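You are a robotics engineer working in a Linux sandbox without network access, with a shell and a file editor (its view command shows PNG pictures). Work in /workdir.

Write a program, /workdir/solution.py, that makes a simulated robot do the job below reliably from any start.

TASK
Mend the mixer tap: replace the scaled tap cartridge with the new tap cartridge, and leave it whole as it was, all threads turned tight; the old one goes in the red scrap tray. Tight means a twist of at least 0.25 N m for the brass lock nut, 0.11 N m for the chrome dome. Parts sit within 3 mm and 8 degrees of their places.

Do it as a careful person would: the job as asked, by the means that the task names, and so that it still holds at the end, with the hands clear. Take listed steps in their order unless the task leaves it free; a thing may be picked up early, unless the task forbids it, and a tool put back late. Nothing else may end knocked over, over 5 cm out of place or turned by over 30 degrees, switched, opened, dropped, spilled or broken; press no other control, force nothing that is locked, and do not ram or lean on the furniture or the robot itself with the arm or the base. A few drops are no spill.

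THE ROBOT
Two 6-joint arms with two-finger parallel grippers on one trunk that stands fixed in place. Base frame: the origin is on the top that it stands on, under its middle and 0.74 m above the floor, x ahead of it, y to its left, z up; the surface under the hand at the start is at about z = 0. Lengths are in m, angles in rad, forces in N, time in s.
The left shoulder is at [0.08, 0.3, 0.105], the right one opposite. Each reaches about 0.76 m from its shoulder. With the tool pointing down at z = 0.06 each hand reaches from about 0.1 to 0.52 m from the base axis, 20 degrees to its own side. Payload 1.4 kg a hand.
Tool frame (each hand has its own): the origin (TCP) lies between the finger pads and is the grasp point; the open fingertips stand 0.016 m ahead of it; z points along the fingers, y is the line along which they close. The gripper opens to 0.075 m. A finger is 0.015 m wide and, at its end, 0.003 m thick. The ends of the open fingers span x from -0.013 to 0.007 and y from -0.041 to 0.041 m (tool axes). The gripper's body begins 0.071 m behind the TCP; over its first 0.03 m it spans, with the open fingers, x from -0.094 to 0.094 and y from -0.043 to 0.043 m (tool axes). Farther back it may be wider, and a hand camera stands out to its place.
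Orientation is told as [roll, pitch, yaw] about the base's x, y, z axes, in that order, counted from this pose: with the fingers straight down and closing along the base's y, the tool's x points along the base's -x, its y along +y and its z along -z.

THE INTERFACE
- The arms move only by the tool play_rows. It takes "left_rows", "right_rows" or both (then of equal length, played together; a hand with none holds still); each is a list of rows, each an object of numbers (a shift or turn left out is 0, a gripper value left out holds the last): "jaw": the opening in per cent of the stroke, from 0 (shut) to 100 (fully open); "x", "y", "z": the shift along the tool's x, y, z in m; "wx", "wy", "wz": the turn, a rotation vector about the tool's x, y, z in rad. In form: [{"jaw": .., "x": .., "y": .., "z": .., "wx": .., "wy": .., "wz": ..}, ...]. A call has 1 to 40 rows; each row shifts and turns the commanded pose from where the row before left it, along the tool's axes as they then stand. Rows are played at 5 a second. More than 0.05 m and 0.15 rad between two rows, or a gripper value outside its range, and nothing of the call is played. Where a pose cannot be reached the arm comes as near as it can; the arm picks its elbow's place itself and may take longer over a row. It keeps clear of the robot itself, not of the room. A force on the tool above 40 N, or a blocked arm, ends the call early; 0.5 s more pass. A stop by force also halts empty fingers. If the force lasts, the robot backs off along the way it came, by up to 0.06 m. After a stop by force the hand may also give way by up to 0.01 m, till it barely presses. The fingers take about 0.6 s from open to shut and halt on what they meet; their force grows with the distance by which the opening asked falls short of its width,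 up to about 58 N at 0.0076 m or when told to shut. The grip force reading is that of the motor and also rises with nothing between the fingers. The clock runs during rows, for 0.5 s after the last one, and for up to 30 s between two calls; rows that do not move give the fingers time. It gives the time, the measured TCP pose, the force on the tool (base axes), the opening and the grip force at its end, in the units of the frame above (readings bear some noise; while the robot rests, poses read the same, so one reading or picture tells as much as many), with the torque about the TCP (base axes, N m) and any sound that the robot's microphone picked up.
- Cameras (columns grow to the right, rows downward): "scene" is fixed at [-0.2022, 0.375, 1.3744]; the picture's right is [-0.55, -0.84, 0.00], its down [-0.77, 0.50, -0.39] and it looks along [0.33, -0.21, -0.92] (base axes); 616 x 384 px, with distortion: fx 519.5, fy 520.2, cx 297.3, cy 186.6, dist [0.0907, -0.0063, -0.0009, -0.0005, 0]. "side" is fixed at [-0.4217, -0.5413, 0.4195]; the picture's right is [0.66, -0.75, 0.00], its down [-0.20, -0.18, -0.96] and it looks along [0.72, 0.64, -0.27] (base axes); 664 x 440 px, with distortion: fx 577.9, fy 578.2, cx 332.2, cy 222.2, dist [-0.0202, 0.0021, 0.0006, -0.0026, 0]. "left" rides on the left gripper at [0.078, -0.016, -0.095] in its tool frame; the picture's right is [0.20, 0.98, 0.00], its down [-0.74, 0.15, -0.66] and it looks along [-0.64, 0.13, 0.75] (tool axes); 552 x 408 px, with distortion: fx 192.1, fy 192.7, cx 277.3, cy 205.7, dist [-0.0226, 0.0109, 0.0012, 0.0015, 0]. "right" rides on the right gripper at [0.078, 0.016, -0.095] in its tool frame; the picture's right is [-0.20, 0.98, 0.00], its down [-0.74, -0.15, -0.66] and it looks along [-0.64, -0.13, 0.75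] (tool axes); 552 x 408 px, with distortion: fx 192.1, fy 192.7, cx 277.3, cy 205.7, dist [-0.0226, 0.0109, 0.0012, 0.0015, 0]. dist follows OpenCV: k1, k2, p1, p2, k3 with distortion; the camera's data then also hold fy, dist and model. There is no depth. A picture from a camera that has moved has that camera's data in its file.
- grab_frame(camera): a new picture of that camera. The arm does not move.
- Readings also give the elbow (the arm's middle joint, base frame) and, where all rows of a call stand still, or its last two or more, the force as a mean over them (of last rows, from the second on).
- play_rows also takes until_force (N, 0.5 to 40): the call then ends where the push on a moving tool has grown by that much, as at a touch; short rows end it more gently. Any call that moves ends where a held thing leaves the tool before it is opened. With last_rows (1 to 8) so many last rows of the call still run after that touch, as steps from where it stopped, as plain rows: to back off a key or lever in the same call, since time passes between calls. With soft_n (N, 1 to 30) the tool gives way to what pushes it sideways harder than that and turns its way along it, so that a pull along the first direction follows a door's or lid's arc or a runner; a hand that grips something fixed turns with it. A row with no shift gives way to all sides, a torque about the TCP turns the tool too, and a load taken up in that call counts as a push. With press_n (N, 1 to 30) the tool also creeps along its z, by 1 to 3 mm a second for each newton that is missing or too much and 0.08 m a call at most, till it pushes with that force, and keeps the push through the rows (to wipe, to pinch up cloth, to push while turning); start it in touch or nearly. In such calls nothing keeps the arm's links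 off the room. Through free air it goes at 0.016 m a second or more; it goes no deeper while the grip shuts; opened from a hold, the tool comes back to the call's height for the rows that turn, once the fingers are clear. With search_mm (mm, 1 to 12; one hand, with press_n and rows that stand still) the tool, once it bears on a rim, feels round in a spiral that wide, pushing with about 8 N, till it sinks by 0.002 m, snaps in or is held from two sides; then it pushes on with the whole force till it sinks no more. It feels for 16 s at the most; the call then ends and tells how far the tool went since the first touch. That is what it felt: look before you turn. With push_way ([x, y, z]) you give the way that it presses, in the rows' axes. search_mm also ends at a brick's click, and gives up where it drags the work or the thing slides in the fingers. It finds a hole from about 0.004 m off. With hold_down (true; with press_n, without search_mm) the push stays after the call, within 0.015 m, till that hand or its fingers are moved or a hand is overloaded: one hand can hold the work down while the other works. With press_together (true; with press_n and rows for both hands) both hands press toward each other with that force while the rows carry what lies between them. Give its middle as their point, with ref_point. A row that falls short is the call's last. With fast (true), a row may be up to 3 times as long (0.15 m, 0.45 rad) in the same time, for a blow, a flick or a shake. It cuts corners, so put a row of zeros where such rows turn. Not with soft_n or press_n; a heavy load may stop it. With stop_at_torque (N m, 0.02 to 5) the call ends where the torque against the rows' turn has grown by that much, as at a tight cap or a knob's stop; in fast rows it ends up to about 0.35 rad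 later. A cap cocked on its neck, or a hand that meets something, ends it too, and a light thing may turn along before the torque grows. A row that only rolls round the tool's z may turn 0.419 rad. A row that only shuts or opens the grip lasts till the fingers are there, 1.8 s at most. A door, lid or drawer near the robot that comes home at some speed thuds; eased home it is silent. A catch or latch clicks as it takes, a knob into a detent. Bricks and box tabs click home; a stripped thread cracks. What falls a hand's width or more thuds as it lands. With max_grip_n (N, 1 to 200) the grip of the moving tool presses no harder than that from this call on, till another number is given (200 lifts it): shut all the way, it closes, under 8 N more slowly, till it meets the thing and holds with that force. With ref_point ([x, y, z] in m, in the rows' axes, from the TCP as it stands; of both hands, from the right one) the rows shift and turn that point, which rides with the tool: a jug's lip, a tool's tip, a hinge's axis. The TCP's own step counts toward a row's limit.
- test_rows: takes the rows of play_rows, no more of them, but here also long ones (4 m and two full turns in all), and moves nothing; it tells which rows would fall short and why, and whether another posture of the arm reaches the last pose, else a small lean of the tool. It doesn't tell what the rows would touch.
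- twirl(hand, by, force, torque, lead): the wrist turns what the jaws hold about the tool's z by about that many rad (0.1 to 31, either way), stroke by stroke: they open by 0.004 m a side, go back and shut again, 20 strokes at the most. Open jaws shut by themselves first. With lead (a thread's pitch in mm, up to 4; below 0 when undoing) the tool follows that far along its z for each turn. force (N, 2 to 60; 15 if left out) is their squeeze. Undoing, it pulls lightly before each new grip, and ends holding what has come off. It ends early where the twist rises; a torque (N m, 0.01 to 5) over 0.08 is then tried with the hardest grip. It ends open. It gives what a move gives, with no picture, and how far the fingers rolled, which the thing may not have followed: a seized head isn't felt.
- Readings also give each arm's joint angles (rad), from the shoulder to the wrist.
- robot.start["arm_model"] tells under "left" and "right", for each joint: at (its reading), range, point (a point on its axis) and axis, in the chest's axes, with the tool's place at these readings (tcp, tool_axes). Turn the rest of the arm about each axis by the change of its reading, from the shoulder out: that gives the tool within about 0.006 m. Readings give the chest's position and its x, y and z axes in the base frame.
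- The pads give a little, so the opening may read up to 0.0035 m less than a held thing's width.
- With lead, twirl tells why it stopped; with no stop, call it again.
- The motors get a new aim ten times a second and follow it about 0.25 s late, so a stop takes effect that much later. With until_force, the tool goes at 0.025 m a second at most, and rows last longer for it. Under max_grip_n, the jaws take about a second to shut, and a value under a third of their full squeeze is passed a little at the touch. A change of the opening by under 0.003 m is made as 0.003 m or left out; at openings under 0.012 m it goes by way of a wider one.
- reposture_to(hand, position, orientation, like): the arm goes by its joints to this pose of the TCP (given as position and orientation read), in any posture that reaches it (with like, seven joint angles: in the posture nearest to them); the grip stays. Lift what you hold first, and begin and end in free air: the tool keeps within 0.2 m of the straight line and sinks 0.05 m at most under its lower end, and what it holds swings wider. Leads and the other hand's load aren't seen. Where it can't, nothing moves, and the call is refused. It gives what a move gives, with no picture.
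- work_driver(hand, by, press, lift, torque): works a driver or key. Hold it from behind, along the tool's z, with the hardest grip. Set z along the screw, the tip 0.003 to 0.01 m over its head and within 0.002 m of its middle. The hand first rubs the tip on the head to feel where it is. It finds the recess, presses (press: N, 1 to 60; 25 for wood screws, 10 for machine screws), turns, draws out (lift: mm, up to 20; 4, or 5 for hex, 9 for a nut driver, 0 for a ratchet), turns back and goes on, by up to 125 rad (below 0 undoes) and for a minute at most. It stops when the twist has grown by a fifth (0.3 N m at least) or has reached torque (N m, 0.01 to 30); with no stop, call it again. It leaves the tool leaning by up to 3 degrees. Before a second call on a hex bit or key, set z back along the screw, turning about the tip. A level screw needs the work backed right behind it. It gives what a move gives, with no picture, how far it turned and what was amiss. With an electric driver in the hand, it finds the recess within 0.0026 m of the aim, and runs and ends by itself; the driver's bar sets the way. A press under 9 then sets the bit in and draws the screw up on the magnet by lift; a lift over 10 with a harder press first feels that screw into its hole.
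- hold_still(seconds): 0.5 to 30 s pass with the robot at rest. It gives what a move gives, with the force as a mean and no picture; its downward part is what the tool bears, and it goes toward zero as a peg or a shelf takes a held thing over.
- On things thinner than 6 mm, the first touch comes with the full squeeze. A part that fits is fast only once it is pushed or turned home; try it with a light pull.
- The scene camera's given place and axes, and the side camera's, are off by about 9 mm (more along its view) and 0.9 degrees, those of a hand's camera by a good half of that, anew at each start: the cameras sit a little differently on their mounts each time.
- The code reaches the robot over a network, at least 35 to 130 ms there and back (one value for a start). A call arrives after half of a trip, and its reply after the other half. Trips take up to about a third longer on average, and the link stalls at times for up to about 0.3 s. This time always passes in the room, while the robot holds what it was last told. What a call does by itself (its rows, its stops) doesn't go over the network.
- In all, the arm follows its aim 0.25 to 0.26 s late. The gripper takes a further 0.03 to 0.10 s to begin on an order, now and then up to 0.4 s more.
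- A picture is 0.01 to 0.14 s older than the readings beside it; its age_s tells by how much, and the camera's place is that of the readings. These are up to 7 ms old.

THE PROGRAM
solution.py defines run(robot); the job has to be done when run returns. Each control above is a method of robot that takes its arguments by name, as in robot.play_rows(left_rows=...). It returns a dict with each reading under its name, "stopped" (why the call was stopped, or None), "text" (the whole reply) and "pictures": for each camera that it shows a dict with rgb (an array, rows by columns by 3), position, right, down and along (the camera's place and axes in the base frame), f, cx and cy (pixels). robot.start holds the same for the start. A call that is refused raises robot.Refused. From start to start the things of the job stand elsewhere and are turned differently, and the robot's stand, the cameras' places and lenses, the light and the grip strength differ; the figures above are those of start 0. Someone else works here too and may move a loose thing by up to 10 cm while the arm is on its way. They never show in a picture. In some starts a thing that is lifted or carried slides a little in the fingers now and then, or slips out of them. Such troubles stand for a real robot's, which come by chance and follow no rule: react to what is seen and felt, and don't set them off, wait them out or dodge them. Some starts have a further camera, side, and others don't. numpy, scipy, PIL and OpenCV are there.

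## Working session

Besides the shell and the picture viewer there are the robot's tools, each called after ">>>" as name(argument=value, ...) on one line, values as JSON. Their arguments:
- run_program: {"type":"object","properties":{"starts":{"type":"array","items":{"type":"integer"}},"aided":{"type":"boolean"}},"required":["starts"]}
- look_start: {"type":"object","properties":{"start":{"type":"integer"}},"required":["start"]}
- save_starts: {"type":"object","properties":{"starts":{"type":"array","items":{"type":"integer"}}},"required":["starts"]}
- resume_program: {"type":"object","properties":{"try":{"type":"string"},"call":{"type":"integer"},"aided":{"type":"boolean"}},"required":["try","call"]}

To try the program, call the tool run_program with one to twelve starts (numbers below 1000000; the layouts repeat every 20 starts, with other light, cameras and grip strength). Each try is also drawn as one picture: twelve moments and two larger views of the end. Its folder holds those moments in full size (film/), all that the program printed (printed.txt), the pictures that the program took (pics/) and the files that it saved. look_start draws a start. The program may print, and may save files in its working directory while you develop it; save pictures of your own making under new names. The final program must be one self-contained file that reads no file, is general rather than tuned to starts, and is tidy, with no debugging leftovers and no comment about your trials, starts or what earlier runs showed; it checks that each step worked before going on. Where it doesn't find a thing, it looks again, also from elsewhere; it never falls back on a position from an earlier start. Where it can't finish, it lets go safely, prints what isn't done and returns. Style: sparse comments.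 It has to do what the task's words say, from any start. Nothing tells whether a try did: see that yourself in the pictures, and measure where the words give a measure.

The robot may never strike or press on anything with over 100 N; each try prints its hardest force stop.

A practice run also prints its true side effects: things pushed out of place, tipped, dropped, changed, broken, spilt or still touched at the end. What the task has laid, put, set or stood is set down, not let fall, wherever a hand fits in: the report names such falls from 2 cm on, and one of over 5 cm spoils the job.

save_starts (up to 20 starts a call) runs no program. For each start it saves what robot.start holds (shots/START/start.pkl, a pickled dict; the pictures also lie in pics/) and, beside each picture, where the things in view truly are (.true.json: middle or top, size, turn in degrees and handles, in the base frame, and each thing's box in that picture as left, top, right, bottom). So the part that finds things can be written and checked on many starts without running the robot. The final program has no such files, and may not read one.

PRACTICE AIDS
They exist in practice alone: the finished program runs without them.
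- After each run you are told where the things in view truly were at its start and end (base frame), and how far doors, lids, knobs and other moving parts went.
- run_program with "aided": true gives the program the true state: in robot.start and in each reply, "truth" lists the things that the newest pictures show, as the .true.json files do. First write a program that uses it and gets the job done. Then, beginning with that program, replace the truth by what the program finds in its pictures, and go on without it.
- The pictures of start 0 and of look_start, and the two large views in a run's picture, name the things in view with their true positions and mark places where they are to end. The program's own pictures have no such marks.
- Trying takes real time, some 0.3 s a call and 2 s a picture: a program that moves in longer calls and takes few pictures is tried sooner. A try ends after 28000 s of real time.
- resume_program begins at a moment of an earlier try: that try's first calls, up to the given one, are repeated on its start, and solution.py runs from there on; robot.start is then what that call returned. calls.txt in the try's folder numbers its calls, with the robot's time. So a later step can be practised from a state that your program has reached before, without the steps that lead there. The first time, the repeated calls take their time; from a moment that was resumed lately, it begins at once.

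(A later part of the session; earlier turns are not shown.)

```bash
cd /workdir; ls -la . dev runs; cat solution.py
```

```text
.:
total 40
drwxr-xr-x  8 agent agent 4096 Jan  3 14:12 .
drwxr-xr-x 22 root  root  4096 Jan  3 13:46 ..
drwxr-xr-x  3 agent agent 4096 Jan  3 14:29 dev
drwxr-xr-x  2 agent agent 4096 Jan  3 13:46 pics
drwxr-xr-x 11 agent agent 4096 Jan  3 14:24 runs
drwxr-xr-x 82 agent agent 4096 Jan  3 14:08 shots
-rw-r--r--  1 agent agent  658 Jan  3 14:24 solution.py
drwxr-xr-x  3 agent agent 4096 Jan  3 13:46 start0
drwxr-xr-x  2 agent agent 4096 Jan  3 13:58 v

dev:
total 158760
drwxr-xr-x 3 agent agent      4096 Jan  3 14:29 .
drwxr-xr-x 8 agent agent      4096 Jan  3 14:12 ..
drwxr-xr-x 2 agent agent      4096 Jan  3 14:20 __pycache__
-rw-r--r-- 1 agent agent      5912 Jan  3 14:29 arm.py
-rw-r--r-- 1 agent agent      2687 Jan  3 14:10 board.py
-rw-r--r-- 1 agent agent 162416660 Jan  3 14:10 boardD.pkl
-rw-r--r-- 1 agent agent     24703 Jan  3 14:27 cal.pkl
-rw-r--r-- 1 agent agent      2838 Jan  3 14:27 cal.py
-rw-r--r-- 1 agent agent      1817 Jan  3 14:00 cam.py
-rw-r--r-- 1 agent agent      2600 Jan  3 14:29 dbg.py
-rw-r--r-- 1 agent agent      5720 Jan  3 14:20 ex.py
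-rw-r--r-- 1 agent agent     13703 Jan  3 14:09 fing.pkl
-rw-r--r-- 1 agent agent      3610 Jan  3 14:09 fing.py
-rw-r--r-- 1 agent agent      2481 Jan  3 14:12 kin.py
-rw-r--r-- 1 agent agent       655 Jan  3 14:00 m.py
-rw-r--r-- 1 agent agent      1806 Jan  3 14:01 mv.py
-rw-r--r-- 1 agent agent       885 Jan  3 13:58 s2.py
-rw-r--r-- 1 agent agent      1017 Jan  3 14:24 show.py
-rw-r--r-- 1 agent agent       367 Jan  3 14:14 state_a.pkl
-rw-r--r-- 1 agent agent       367 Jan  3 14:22 state_b.pkl
-rw-r--r-- 1 agent agent       963 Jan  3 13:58 survey.py
-rw-r--r-- 1 agent agent       864 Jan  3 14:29 t.py
-rw-r--r-- 1 agent agent     11737 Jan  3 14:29 vis.py
-rw-r--r-- 1 agent agent       213 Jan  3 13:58 z.py

runs:
total 44
drwxr-xr-x 11 agent agent 4096 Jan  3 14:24 .
drwxr-xr-x  8 agent agent 4096 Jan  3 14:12 ..
drwxr-xr-x  3 agent agent 4096 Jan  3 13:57 002_start1
drwxr-xr-x  4 agent agent 4096 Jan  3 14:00 003_start4
drwxr-xr-x  4 agent agent 4096 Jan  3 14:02 004_start15
drwxr-xr-x  4 agent agent 4096 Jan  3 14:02 004_start4
drwxr-xr-x  4 agent agent 4096 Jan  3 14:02 004_start8
drwxr-xr-x  4 agent agent 4096 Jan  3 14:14 008_start4
drwxr-xr-x  4 agent agent 4096 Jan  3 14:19 009_start4
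drwxr-xr-x  4 agent agent 4096 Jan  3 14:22 010_start4
drwxr-xr-x  4 agent agent 4096 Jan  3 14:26 011_start4
import sys; sys.path.insert(0,'/workdir/dev')
from ex import *
def run(robot):
    a,B=setup(robot,4);a.restore('b')
    at=lambda z,yaw=0,x=0,y=0:B@upright([x,y,z],yaw)
    for z,ys in ((0.11,(1.9,2.3,1.9,1.5,1.1,0.7,0.3,-0.1,-0.5,-0.9,-0.5,-0.1,0.3,0.7)),(0.15,(0.7,1.1,1.5,2.0,2.4,1.6,0.8,0,-0.8,0))):
        for y in ys:
            a.play(a.rows(a.aim(at(z,y))),'go');a.look()
    for x,y,z,yaw in ((0.03,0,0.15,0),(0,0,0.15,0),(0,0.03,0.15,0),(0,0,0.15,0),(0.05,0.12,0.15,0),(0.05,0.12,0.09,0),(0.10,0.12,0.06,0),(0.10,0.12,0.15,0.8),(0.12,-0.08,0.15,0),(0.12,-0.10,0.09,-0.5),(0.12,-0.10,0.15,0),(0,0,0.15,0.7)):
        a.go(at(z,yaw,x,y));a.look()
```

```bash
cd /workdir; cat dev/vis.py
```

```text
import numpy as np
import cv2
from scipy.linalg import block_diag
from scipy.spatial.transform import Rotation

X, Y, Z = np.eye(3)
DOWN = np.diag([-1.0, 1.0, -1.0])


def turn(v):
    return cv2.Rodrigues(np.asarray(v, float).reshape(3))[0]


def turn_of(R):
    return Rotation.from_matrix(R).as_rotvec()


def pose(R=np.eye(3), p=(0, 0, 0)):
    T = np.eye(4)
    T[:3, :3], T[:3, 3] = R, p
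    return T


def twist(x):
    return pose(turn(x[3:6]), x[:3])


def inv(T):
    return pose(T[:3, :3].T, -T[:3, :3].T @ T[:3, 3])


def put(T, P):
    return np.asarray(P, float) @ T[:3, :3].T + T[:3, 3]


def wrap(a):
    return (a + np.pi) % (2 * np.pi) - np.pi


def unit(v):
    v = np.asarray(v, float)
    return v / np.maximum(np.linalg.norm(v, axis=-1, keepdims=True), 1e-12)


def solve(residual, x, root, centre, soft=1.0, rounds=5):
    """Robust Gauss-Newton. The prior has its mean at centre and the covariance root @ root.T."""
    root = np.diag(root) if np.ndim(root) == 1 else root
    u = np.linalg.solve(root, x - centre)
    for _ in range(rounds):
        x = centre + root @ u
        r = residual(x)
        J = np.stack([(residual(x + d * 1e-3) - r) * 1e3 for d in root.T], 1)
        w = 1 / (1 + (r / soft) ** 2)
        H = J.T @ (J * w[:, None]) + np.eye(len(u))
        u = u - np.linalg.solve(H, J.T @ (w * r) + u)
    return centre + root @ u, root @ np.linalg.solve(H, root.T)


class View:
    def __init__(self, picture):
        self.rgb = np.asarray(picture["rgb"], np.float32)
        self.smooth = cv2.GaussianBlur(self.rgb, (0, 0), 0.7)
        u, _, vt = np.linalg.svd(np.array([picture["right"], picture["down"], picture["along"]], float).T)
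        self.pose = pose(u @ vt, picture["position"])
        self.f = np.array([picture["f"], picture.get("fy", picture["f"])], float)
        self.c = np.array([picture["cx"], picture["cy"]], float)
        self.k = np.array(picture.get("dist", np.zeros(5)), float)
        self.size = np.array(self.rgb.shape[1::-1])

    def pixels(self, P, camera=None):
        camera = self.pose if camera is None else camera
        q = (np.asarray(P, float) - camera[:3, 3]) @ camera[:3, :3]
        depth = np.maximum(q[..., 2], 1e-3)
        x, y, k = q[..., 0] / depth, q[..., 1] / depth, self.k
        r2 = np.minimum(x * x + y * y, 4.0)
        g = 1 + r2 * (k[0] + r2 * (k[1] + r2 * k[4]))
        return np.stack([x * g + 2 * k[2] * x * y + k[3] * (r2 + 2 * x * x),
                         y * g + 2 * k[3] * x * y + k[2] * (r2 + 2 * y * y)], -1) * self.f + self.c

    def on_level(self, uv, z):
        uv = np.asarray(uv, float)
        K = np.array([[self.f[0], 0, self.c[0]], [0, self.f[1], self.c[1]], [0, 0, 1]])
        n = cv2.undistortPoints(uv.reshape(-1, 1, 2), K, self.k).reshape(uv.shape)
        d = np.concatenate([n, np.ones_like(n[..., :1])], -1) @ self.pose[:3, :3].T
        return self.pose[:3, 3] + d * ((z - self.pose[2, 3]) / np.minimum(d[..., 2:], -1e-3))

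    def inside(self, uv, margin=2):
        return np.all((uv > margin) & (uv < self.size - 1 - margin), -1)

    def sample(self, uv, image=None):
        image = self.smooth if image is None else image
        flat = np.clip(uv, -5, 3000).astype(np.float32).reshape(-1, 2)
        grid = np.resize(flat, (-(-len(flat) // 512), 512, 2))
        out = cv2.remap(image, grid, None, cv2.INTER_LINEAR, borderMode=cv2.BORDER_REPLICATE)
        return out.reshape(-1, *image.shape[2:])[:len(flat)].reshape(*uv.shape[:-1], *image.shape[2:])

    def edges(self, uv, normal, tint, reach, least=2.0):
        """Offset along each normal to the strongest colour step of the given tint (zero: any)."""
        t = np.arange(-reach - 1, reach + 1.01, 0.5)
        along = normal[:, ::-1] * [1, -1]
        strip = sum(self.sample((uv + along * s)[:, None] + normal[:, None] * t[:, None]) for s in (-0.8, 0, 0.8)) / 3
        step = strip[:, 2:] - strip[:, :-2]
        score = np.where(np.any(tint, 1)[:, None], np.einsum("ntc,nc->nt", step, tint), np.linalg.norm(step, axis=2))
        t = t[1:-1]
        peak = (score[:, 1:-1] >= score[:, :-2]) & (score[:, 1:-1] > score[:, 2:])
        best = np.argmax(peak * score[:, 1:-1] * (1 - 0.4 * (t[1:-1] / reach) ** 2), 1) + 1
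        i = np.arange(len(uv))
        a, b, c = score[i, best - 1], score[i, best], score[i, best + 1]
        offset = t[best] + 0.25 * (a - c) / np.minimum(a - 2 * b + c, -1e-6)
        return offset, peak[i, best - 1] & (b > least) & self.inside(uv)


class Outline:
    """Edge samples of a model: points, tangents, outward directions and the colour step going out."""

    def __init__(self):
        self.P = self.T = self.N = self.tint = np.zeros((0, 3))

    def add(self, P, T, N, tint):
        parts = np.broadcast_arrays(P, T, N, unit(tint))
        self.P, self.T, self.N, self.tint = (np.vstack(p) for p in zip((self.P, self.T, self.N, self.tint), parts))
        return self

    def line(self, a, b, out, tint, count):
        a, b = np.array(a, float), np.array(b, float)
        return self.add(a + (b - a) * ((np.arange(count) + 0.5) / count)[:, None], unit(b - a), out, tint)

    def seen(self, view, camera):
        uv = view.pixels(self.P, camera)
        n = unit(view.pixels(self.P + self.T * 1e-4, camera) - uv)[:, ::-1] * [1, -1]
        return uv, n * np.sign(np.sum(n * (view.pixels(self.P + self.N * 1e-4, camera) - uv), 1))[:, None]


def ring(radius, z, count=24):
    a = np.arange(count) * 2 * np.pi / count
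    return np.stack([radius * np.cos(a), radius * np.sin(a), np.full(count, z)], 1)


def drum(radius, z0, z1):
    return np.vstack([ring(radius, z0, 16), ring(radius, z1, 16)])


def block(xs, ys, zs):
    return np.array([[x, y, z] for x in xs for y in ys for z in zs])


def shade(view, solids, camera, grow=2):
    """Mask of the pixels that convex solids cover."""
    mask = np.zeros(view.rgb.shape[:2], np.uint8)
    for P in solids:
        P = P[(P - camera[:3, 3]) @ camera[:3, 2] > 0.005]
        if len(P) > 2:
            cv2.fillConvexPoly(mask, cv2.convexHull(np.round(view.pixels(P, camera)).astype(np.int32)), 1)
    return cv2.dilate(mask, np.ones((2 * grow + 1,) * 2, np.uint8)).astype(np.float32)


def finger_outline(width):
    lines = [((0.0059, 0.0040, 0.011), (0.0060, 0.00736, -0.008), 1, 10),
             ((0.0063, 0.00954, -0.016), (0.0061, 0.02389, -0.050), 1, 20),
             ((-0.0097, 0.00005, 0.011), (-0.0510, 0.00269, -0.035), -1, 24)]
    outline = Outline()
    for s in (-1, 1):
        for a, b, out, count in lines:
            outline.line((a + Y * width / 2) * [1, s, 1], (b + Y * width / 2) * [1, s, 1], Y * s * out, (1, 1, 1), count)
    return outline


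def hand_solids(width):
    finger = np.array([[0.006, 0, 0.016], [0.006, 0.004, 0.016], [-0.006, 0, 0.016], [0.006, 0.026, -0.055],
                       [0.008, 0.026, -0.07], [0.008, 0, -0.07], [-0.075, 0.003, -0.06], [-0.07, 0.026, -0.07]])
    return [(finger + Y * width / 2) * [1, s, 1] for s in (-1, 1)] + [block((-0.09, 0.008), (-0.065, 0.065), (-0.13, -0.066))]


def fit_mount(shots):
    """The hand camera's true place in the tool frame, from the fingers' outline in (view, nominal, width) shots."""
    nominal, x = shots[0][1], np.zeros(6)
    spread = [0.0035, 0.0035, 0.007, 0.005, 0.005, 0.005]
    for reach in (14, 8, 4, 2):
        found = []
        for view, _, width in shots:
            outline = finger_outline(width)
            uv, n = outline.seen(view, nominal @ twist(x))
            offset, ok = view.edges(uv, n, outline.tint, reach)
            found.append((view, outline.P[ok], (uv + n * offset[:, None])[ok], n[ok]))

        def residual(x):
            return np.concatenate([np.sum((v.pixels(P, nominal @ twist(x)) - uv) * n, 1) for v, P, uv, n in found]) / 0.4
        x, _ = solve(residual, x, np.array(spread), np.zeros(6), soft=reach / 2)
    return nominal @ twist(x), np.sum(np.abs(residual(x)) < 1.5) / (len(shots) * len(outline.P))


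def yellowness(rgb):
    warm = (np.minimum(rgb[..., 0], 1.25 * rgb[..., 1]) + rgb[..., 1]) / 2
    return (warm - rgb[..., 2]) / (warm + rgb[..., 2] + 12)


def board_outline():
    """Eight edges of 30 samples each: the wooden board's, then the white plate's."""
    outline = Outline()
    for hx, hy, z, tint in ((0.07, 0.08, 0.0072, (-1, -0.45, 0.3)), (0.055, 0.055, 0.0122, (0.1, -0.3, -1))):
        for s in (-1, 1):
            outline.line((s * hx, 0.004 - hy, z), (s * hx, hy - 0.004, z), X * s, tint, 30)
            outline.line((0.004 - hx, s * hy, z), (hx - 0.004, s * hy, z), Y * s, tint, 30)
    return outline


def board_patches():
    """Points on the wood, on the plate and round the board, with the weight of yellowness at each."""
    def frame(hx, hy, z):
        t = np.linspace(-1, 1, 12)
        return np.array([[u * hx, s * hy, z] for u in t for s in (-1, 1)] + [[s * hx, u * hy, z] for u in t for s in (-1, 1)])
    P = [frame(0.0625, 0.062, 0.008), frame(0.0625, 0.073, 0.008), frame(0.047, 0.047, 0.011), frame(0.079, 0.089, 0.004)]
    return np.vstack(P), np.repeat([1.0, 1.0, -1.0, -1.0], 48)


def tap_solids(top=0.13):
    solids = [drum(0.029, 0.01, min(top, 0.102)), block((0, 0.105), (-0.017, 0.017), (0.02, 0.05))]
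    return solids + [drum(0.022, 0.1, top), block((0, 0.08), (-0.012, 0.012), (0.115, top))] * (top > 0.12)


def board_shift(view, camera, hand, solids, span):
    """Coarse search by colour: the camera pose, in the tap's frame, that lays the board on its picture."""
    P, weight = board_patches()
    image = np.where(hand > 0, np.nan, yellowness(view.smooth)).astype(np.float32)
    free = view.sample(view.pixels(P, camera), shade(view, solids, camera)) < 0.5
    steps = np.arange(-span, span + 1e-6, 0.004)
    shifts = block(steps, steps, [0])
    best = (-np.inf, np.eye(4))
    for yaw in (-0.08, 0, 0.08):
        for dz in (-0.012, 0, 0.012):
            uv = view.pixels(put(pose(turn(Z * yaw), Z * dz), P[free]) + shifts[:, None], camera)
            f = np.where(view.inside(uv), view.sample(uv, image), np.nan)
            seen, f = np.isfinite(f), np.nan_to_num(f)
            mean = f.sum(1, keepdims=True) / np.maximum(seen.sum(1, keepdims=True), 1)
            score = np.sum((f - mean) * seen * weight[free], 1)
            if score.max() > best[0]:
                best = (score.max(), pose(turn(Z * yaw), Z * dz + shifts[score.argmax()]))
    return inv(best[1]) @ camera


def fit_board(view, camera_of, first, centre, cov, hidden, solids, reaches):
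    """Fits a state x, with camera_of(x) in the tap's frame, to the board's edges. Gives x, its covariance,
    how many edge samples agree and how many should be in sight."""
    outline, n_state = board_outline(), len(centre)
    facing = np.sum((camera_of(first)[:3, 3] - outline.P) * outline.N, 1)[::30] > 0
    root = block_diag(np.linalg.cholesky(cov), np.diag(np.where(facing, 0.3, 0.12)))
    lean = np.repeat([0.15, -0.15], 4) + 0.2 * facing * (np.arange(8) < 4)
    x = np.r_[first, lean]
    for reach in reaches:
        camera = camera_of(x[:n_state])
        uv, n = outline.seen(view, camera)
        offset, ok = view.edges(uv, n, outline.tint, reach, 4)
        free = view.inside(uv) & (view.sample(uv, np.maximum(hidden, shade(view, solids, camera))) < 0.5)
        ok &= free
        P, target, n, edge = outline.P[ok], (uv + n * offset[:, None])[ok], n[ok], np.flatnonzero(ok) // 30

        def residual(x):
            return (np.sum((view.pixels(P, camera_of(x[:n_state])) - target) * n, 1) + x[n_state:][edge]) / 0.3
        x, posterior = solve(residual, x, root, np.r_[centre, lean], soft=reach * 0.7, rounds=3)
    return x[:n_state], posterior[:n_state, :n_state], int(np.sum(np.abs(residual(x)) < 2)), int(free.sum())
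```

```bash
cd /workdir; cat dev/kin.py dev/arm.py dev/dbg.py dev/show.py
```

```text
from vis import *


class Chain:
    """Closed-form kinematics of one arm, with its measures taken from the robot's model."""

    def __init__(self, model, chest):
        point, axis = np.array(model["point"]) + chest, unit(model["axis"])
        axes, tcp = np.array(model["tool_axes"]).T, np.array(model["tcp"]) + chest
        self.foot = np.array([*point[0, :2], point[1, 2]])
        hinge = point[5] + axis[5] * ((point[6] - point[5]) @ axis[5])
        self.lengths = [np.linalg.norm(b - a) for a, b in zip((self.foot, point[1], point[3], point[4]),
                                                              (point[1], point[3], point[4], hinge))]
        self.offset = axes.T @ (tcp - hinge)
        used = [0, 1, 3, 4, 5, 6]
        now = self.angles(pose(axes, tcp))
        sign = np.sign([axis[0, 2], 1, 1, 1, 1, 1])
        span = (np.array(model["range"]) - np.array(model["at"])[:, None])[used] * sign[:, None] + now[:, None]
        self.low, self.high = span.min(1), span.max(1)

    def angles(self, T):
        """Joint angles for a tool pose; the elbow's is NaN where the arm is too short."""
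        shoulder, upper, fore, link = self.lengths
        hinge = T[:3, 3] - T[:3, :3] @ self.offset - self.foot
        swing = np.arctan2(hinge[1], hinge[0])
        R = turn(-Z * swing) @ T[:3, :3]
        pitch, side = np.arctan2(R[0, 2], R[2, 2]) % (2 * np.pi), np.arcsin(np.clip(R[1, 2], -1, 1))
        r, z = np.hypot(*hinge[:2]) - shoulder - link * np.sin(pitch), hinge[2] - link * np.cos(pitch)
        c = (r * r + z * z - upper ** 2 - fore ** 2) / (2 * upper * fore)
        elbow = np.arccos(c) if abs(c) <= 1 else np.nan
        lift = np.arctan2(r, z) - np.arctan2(fore * np.sin(elbow), upper + fore * np.cos(elbow))
        return np.array([swing, lift, elbow, pitch - lift - elbow, side, np.arctan2(R[1, 0], R[1, 1])])

    def joints(self, q):
        """Shoulder, elbow, wrist and the wrist's second hinge."""
        slopes = np.r_[np.pi / 2, np.cumsum(q[1:4])]
        links = np.stack([np.sin(slopes), np.zeros(4), np.cos(slopes)], 1) * np.array(self.lengths)[:, None]
        return self.foot + np.cumsum(links, 0) @ turn(Z * q[0]).T

    def tool(self, q):
        R = turn(Z * q[0]) @ turn(Y * np.sum(q[1:4])) @ turn(-X * q[4]) @ turn(Z * q[5])
        return pose(R, self.joints(q)[3] + R @ self.offset)

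    def margin(self, q):
        return -1.0 if np.isnan(q[2]) else min(np.min(q - self.low), np.min(self.high - q), q[2] - 0.15)
from kin import *

STROKE = 0.075
PLAY = np.radians([0.25, 0.3, 0.4, 0.4, 0.25, 0.25])


def upright(p, yaw):
    return pose(turn(Z * yaw) @ DOWN, p)


def yaw_of(T):
    return np.arctan2(-T[0, 1], T[1, 1])


def raised(T, dz):
    return pose(T[:3, :3], T[:3, 3] + Z * dz)


def read_pose(reply, side):
    return pose(Rotation.from_euler("xyz", reply[side + "_orientation"]).as_matrix() @ DOWN, reply[side + "_position"])


class Arm:
    """One arm, addressed in the tap's frame. Every look at the board refines what its readings are off by:
    the state holds joint offsets, joint play, the tap's place in the base frame and a turn of the camera."""

    def __init__(self, robot, start, side, tap):
        self.robot, self.side = robot, side
        self.chain = Chain(start["arm_model"][side], np.array(start["chest position"]))
        self.take(start)
        self.command = self.read.copy()
        self.state = np.r_[np.zeros(12), tap[:2, 3], np.arctan2(tap[1, 0], tap[0, 0]), np.zeros(3)]
        self.cov = np.diag(np.r_[np.radians([0.5, 0.7, 1, 2, 2, 3]), PLAY, 0.015, 0.015, 0.04, [0.004] * 3] ** 2)
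        self.looked_at = self.angles
        view = View(start["pictures"][side])
        self.finger_shots = [(view, inv(self.read) @ view.pose, self.width)]
        self.mount, _ = fit_mount(self.finger_shots)
        self.load = []

    def take(self, reply):
        self.reply, self.read = reply, read_pose(reply, self.side)
        self.angles = self.chain.angles(self.read)
        self.width = reply[self.side + "_grip_width"]
        self.force, self.moment = (np.array(reply[f"{self.side}_{name}"]) for name in ("force", "moment"))

    def base(self, state=None):
        x = self.state if state is None else state
        return inv(pose(turn(Z * x[14]), (x[12], x[13], 0)))

    def tool(self, state=None):
        x = self.state if state is None else state
        return self.base(x) @ self.chain.tool(self.angles + x[:6] + x[6:12])

    def camera(self, state=None):
        x = self.state if state is None else state
        return self.tool(x) @ pose(turn(x[15:18])) @ self.mount

    def angles_for(self, goal):
        return self.chain.angles(inv(self.base()) @ goal) - self.state[:6] - self.state[6:12]

    def reading_for(self, goal):
        return self.chain.tool(self.angles_for(goal))

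    def look(self, solids, span=0.0):
        """A hand picture that carries the camera's true pose, and a mask of what hand and load hide."""
        view = View(self.robot.grab_frame(camera=self.side)["pictures"][self.side])
        view.hidden = shade(view, hand_solids(self.width) + self.load, self.mount)
        kept = np.ones(18)
        kept[6:12] = 0.8 * np.exp(-np.linalg.norm(self.angles - self.looked_at))
        centre, cov = self.state * kept, self.cov * np.outer(kept, kept)
        cov[6:12, 6:12] += np.diag(PLAY ** 2 * (1 - kept[6:12] ** 2))
        first, reaches = centre, (6, 3, 2)
        if span:
            coarse = inv(board_shift(view, self.camera(centre), view.hidden, solids, span))

            def apart(x):
                T = coarse @ self.camera(x) @ pose(p=Z * 0.2)
                return np.r_[(T[:3, 3] - Z * 0.2) / 0.002, turn_of(T[:3, :3]) / 0.04]
            first, reaches = solve(apart, centre, np.linalg.cholesky(cov), centre, soft=30)[0], (9, 5, 3, 2)
        state, posterior, agree, expected = fit_board(view, self.camera, first, centre, cov, view.hidden, solids, reaches)
        view.board = agree if agree >= max(30, 0.55 * expected) else 0
        self.state, self.cov = (state, posterior) if view.board else (centre, cov)
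        self.looked_at, view.pose = self.angles, self.camera()
        return view

    def rows_to(self, T, step=0.02, angle=0.14):
        R, shift = self.command[:3, :3], (T - self.command)[:3, 3]
        w = turn_of(R.T @ T[:3, :3])
        n = int(max(1, np.ceil(np.linalg.norm(shift) / step), np.ceil(np.linalg.norm(w) / angle)))
        self.command = T.copy()
        return [dict(zip(("x", "y", "z", "wx", "wy", "wz"), map(float, np.r_[(R @ turn(w * i / n)).T @ shift, w] / n)))
                for i in range(n)]

    def play(self, rows, **options):
        """Plays the rows; False where they ended early or fell short."""
        for i in range(0, len(rows), 40):
            self.take(self.robot.play_rows(**{self.side + "_rows": rows[i:i + 40]}, **options))
            short = self.reply["stopped"] or "out of reach" in self.reply["text"]
            if short or "press_n" in options:
                self.command = self.read.copy()
            if short:
                return False
        return True

    def follow(self, goals, step=0.02, **options):
        return self.play([row for goal in goals for row in self.rows_to(self.reading_for(goal), step)], **options)

    def shift(self, by, step=0.02, **options):
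        return self.play(self.rows_to(pose(self.command[:3, :3], self.command[:3, 3] + self.base()[:3, :3].T @ by), step),
                         **options)

    def rows_towards(self, goal, step=0.02):
        """Rows that add what the reading lacks to the command, which makes up for friction and sag."""
        T, C = self.reading_for(goal), self.command
        return self.rows_to(pose(T[:3, :3] @ self.read[:3, :3].T @ C[:3, :3], (C + T - self.read)[:3, 3]), step)

    def settle(self, goal, within=0.0005, tries=5):
        for _ in range(tries):
            off = inv(goal) @ self.tool()
            if np.linalg.norm(off[:3, 3] * [1, 1, 0.4]) < within and np.linalg.norm(turn_of(off[:3, :3])) < 12 * within:
                return True
            if not self.play(self.rows_towards(goal)):
                break
        return False

    def open(self, width=STROKE):
        self.play([{"jaw": float(min(100, 100 * width / STROKE))}], max_grip_n=200)
        self.load = []

    def grip(self, force):
        self.play([{"jaw": 0}, {}], max_grip_n=force)
"""dev-only logging hooks"""
import pickle,os,numpy as np,cv2,time
S={'n':0,'calls':0,'truth':{},'pic':None}
def log(*a):
    with open('log.txt','a') as f: print(*[np.round(x,4).tolist() if isinstance(x,(np.ndarray,float)) else x for x in a],file=f)
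def desc(T): return f"p{(T[:3,3]*1000).round(1).tolist()} tilt{np.degrees(T[:2,2]).round(1).tolist()} yaw{np.degrees(np.arctan2(-T[0,1],T[1,1])):.1f}"
class Spy:
    def __init__(s,robot): s._r=robot;s.start=robot.start;s.Refused=robot.Refused
    def __getattr__(s,name):
        def f(**k):
            S['calls']+=1
            r=getattr(s._r,name)(**k)
            if name=='grab_frame':
                S['pic']=r['pictures'][k['camera']];S['truth']={t['name']:t for t in r.get('truth',[]) if 'centre' in t}
            return r
        return f
    def __getstate__(s): return {}
    def __setstate__(s,d): pass
def tell(*names):
    B=S['B'];Bi=np.linalg.inv(B)
    for k,t in S['truth'].items():
        if any(n in k for n in names): log('   TRUTH',k,((Bi[:3,:3]@t['centre']+Bi[:3,3])*1000).round(1),'yaw',int((t['yaw']-np.degrees(np.arctan2(B[1,0],B[0,0]))-90+180.5)%360-180),'tilt',t['tilt'],t['foot_top_z'])
def true_tap(i):
    from cam import truth,Rz
    d=truth(i%20)['chrome dome'];B=np.eye(4);B[:3,:3]=Rz(np.radians(d['yaw']-90));B[:2,3]=d['centre'][:2];S['B']=B;return B
def hook(Arm):
    import inspect
    play,look=Arm.play,Arm.look
    def who(): return '/'.join([f.function for f in inspect.stack(0)[2:5]][::-1])
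    def p(s,rows,**o):
        ok=play(s,rows,**o);r=s.reply
        extra=[l[:150] for l in r['text'].split('\n') if not l.startswith(('left_','right_','chest','clock')) and 'joints allow' not in l]
        log(S['calls'],s.side[0],who(),f"t{r['clock']}",desc(s.tool()),'lag',((s.command-s.read)[:3,3]*1000).round(1),'F',s.force,'M',s.moment,'w',s.width,r[s.side+'_grasp_force'],*extra);return ok
    def l(s,*a,**k):
        old=s.tool();v=look(s,*a,**k);n=f"{S['calls']:03d}"
        cv2.imwrite(f'my_{n}.png',v.rgb[:,:,::-1].astype(np.uint8))
        pickle.dump(dict(pic=S['pic'],C=v.pose,M=s.mount,T=s.tool(),w=s.width,truth=S['truth'],B=S.get('B'),read=s.read,hidden=v.hidden.astype(np.uint8),who=who()),open(f'my_{n}.pkl','wb'))
        log(S['calls'],s.side[0],who(),'LOOK',v.board,desc(s.tool()),'shift',((s.tool()-old)[:3,3]*1000).round(1));return v
    Arm.play,Arm.look=p,l
def save(tag,obj): pickle.dump((S['calls'],obj),open(f'/workdir/dev/state_{tag}.pkl','wb'));log('SAVED',tag,S['calls'])
def restore(tag):
    S['calls'],obj=pickle.load(open(f'/workdir/dev/state_{tag}.pkl','rb'));return obj
from vis import *
import pickle
def ld(f):
    e=pickle.load(open(f,'rb'));e['v']=View(e['pic']);return e
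def crop(v,c,half,scale,pts=(),cols=((0,0,255),(0,255,0),(0,255,255),(255,0,255)),gain=1.0):
    x0,y0=int(c[0]-half[0]),int(c[1]-half[1])
    Mx=np.array([[scale,0,(-x0+.5)*scale-.5],[0,scale,(-y0+.5)*scale-.5]])
    im=cv2.warpAffine(np.clip(v.rgb[:,:,::-1]*gain,0,255).astype(np.uint8),Mx,(int(2*half[0]*scale),int(2*half[1]*scale)),flags=cv2.INTER_CUBIC)
    for k,U in enumerate(pts):
        for u in np.reshape(U,(-1,2)):
            if np.all(np.abs(u)<5000): cv2.circle(im,tuple(((u@Mx[:,:2].T+Mx[:,2])*16).round().astype(int).tolist()),16,cols[k%len(cols)],-1,cv2.LINE_AA,4)
    return im
def grid(ims,cols,out='/workdir/v/a.png',labels=None):
    ims=list(ims)
    for im,l in zip(ims,labels or []): cv2.putText(im,str(l),(4,16),0,0.5,(0,255,255),1)
    while len(ims)%cols: ims.append(np.zeros_like(ims[0]))
    cv2.imwrite(out,np.vstack([np.hstack(ims[k:k+cols]) for k in range(0,len(ims),cols)]))
```

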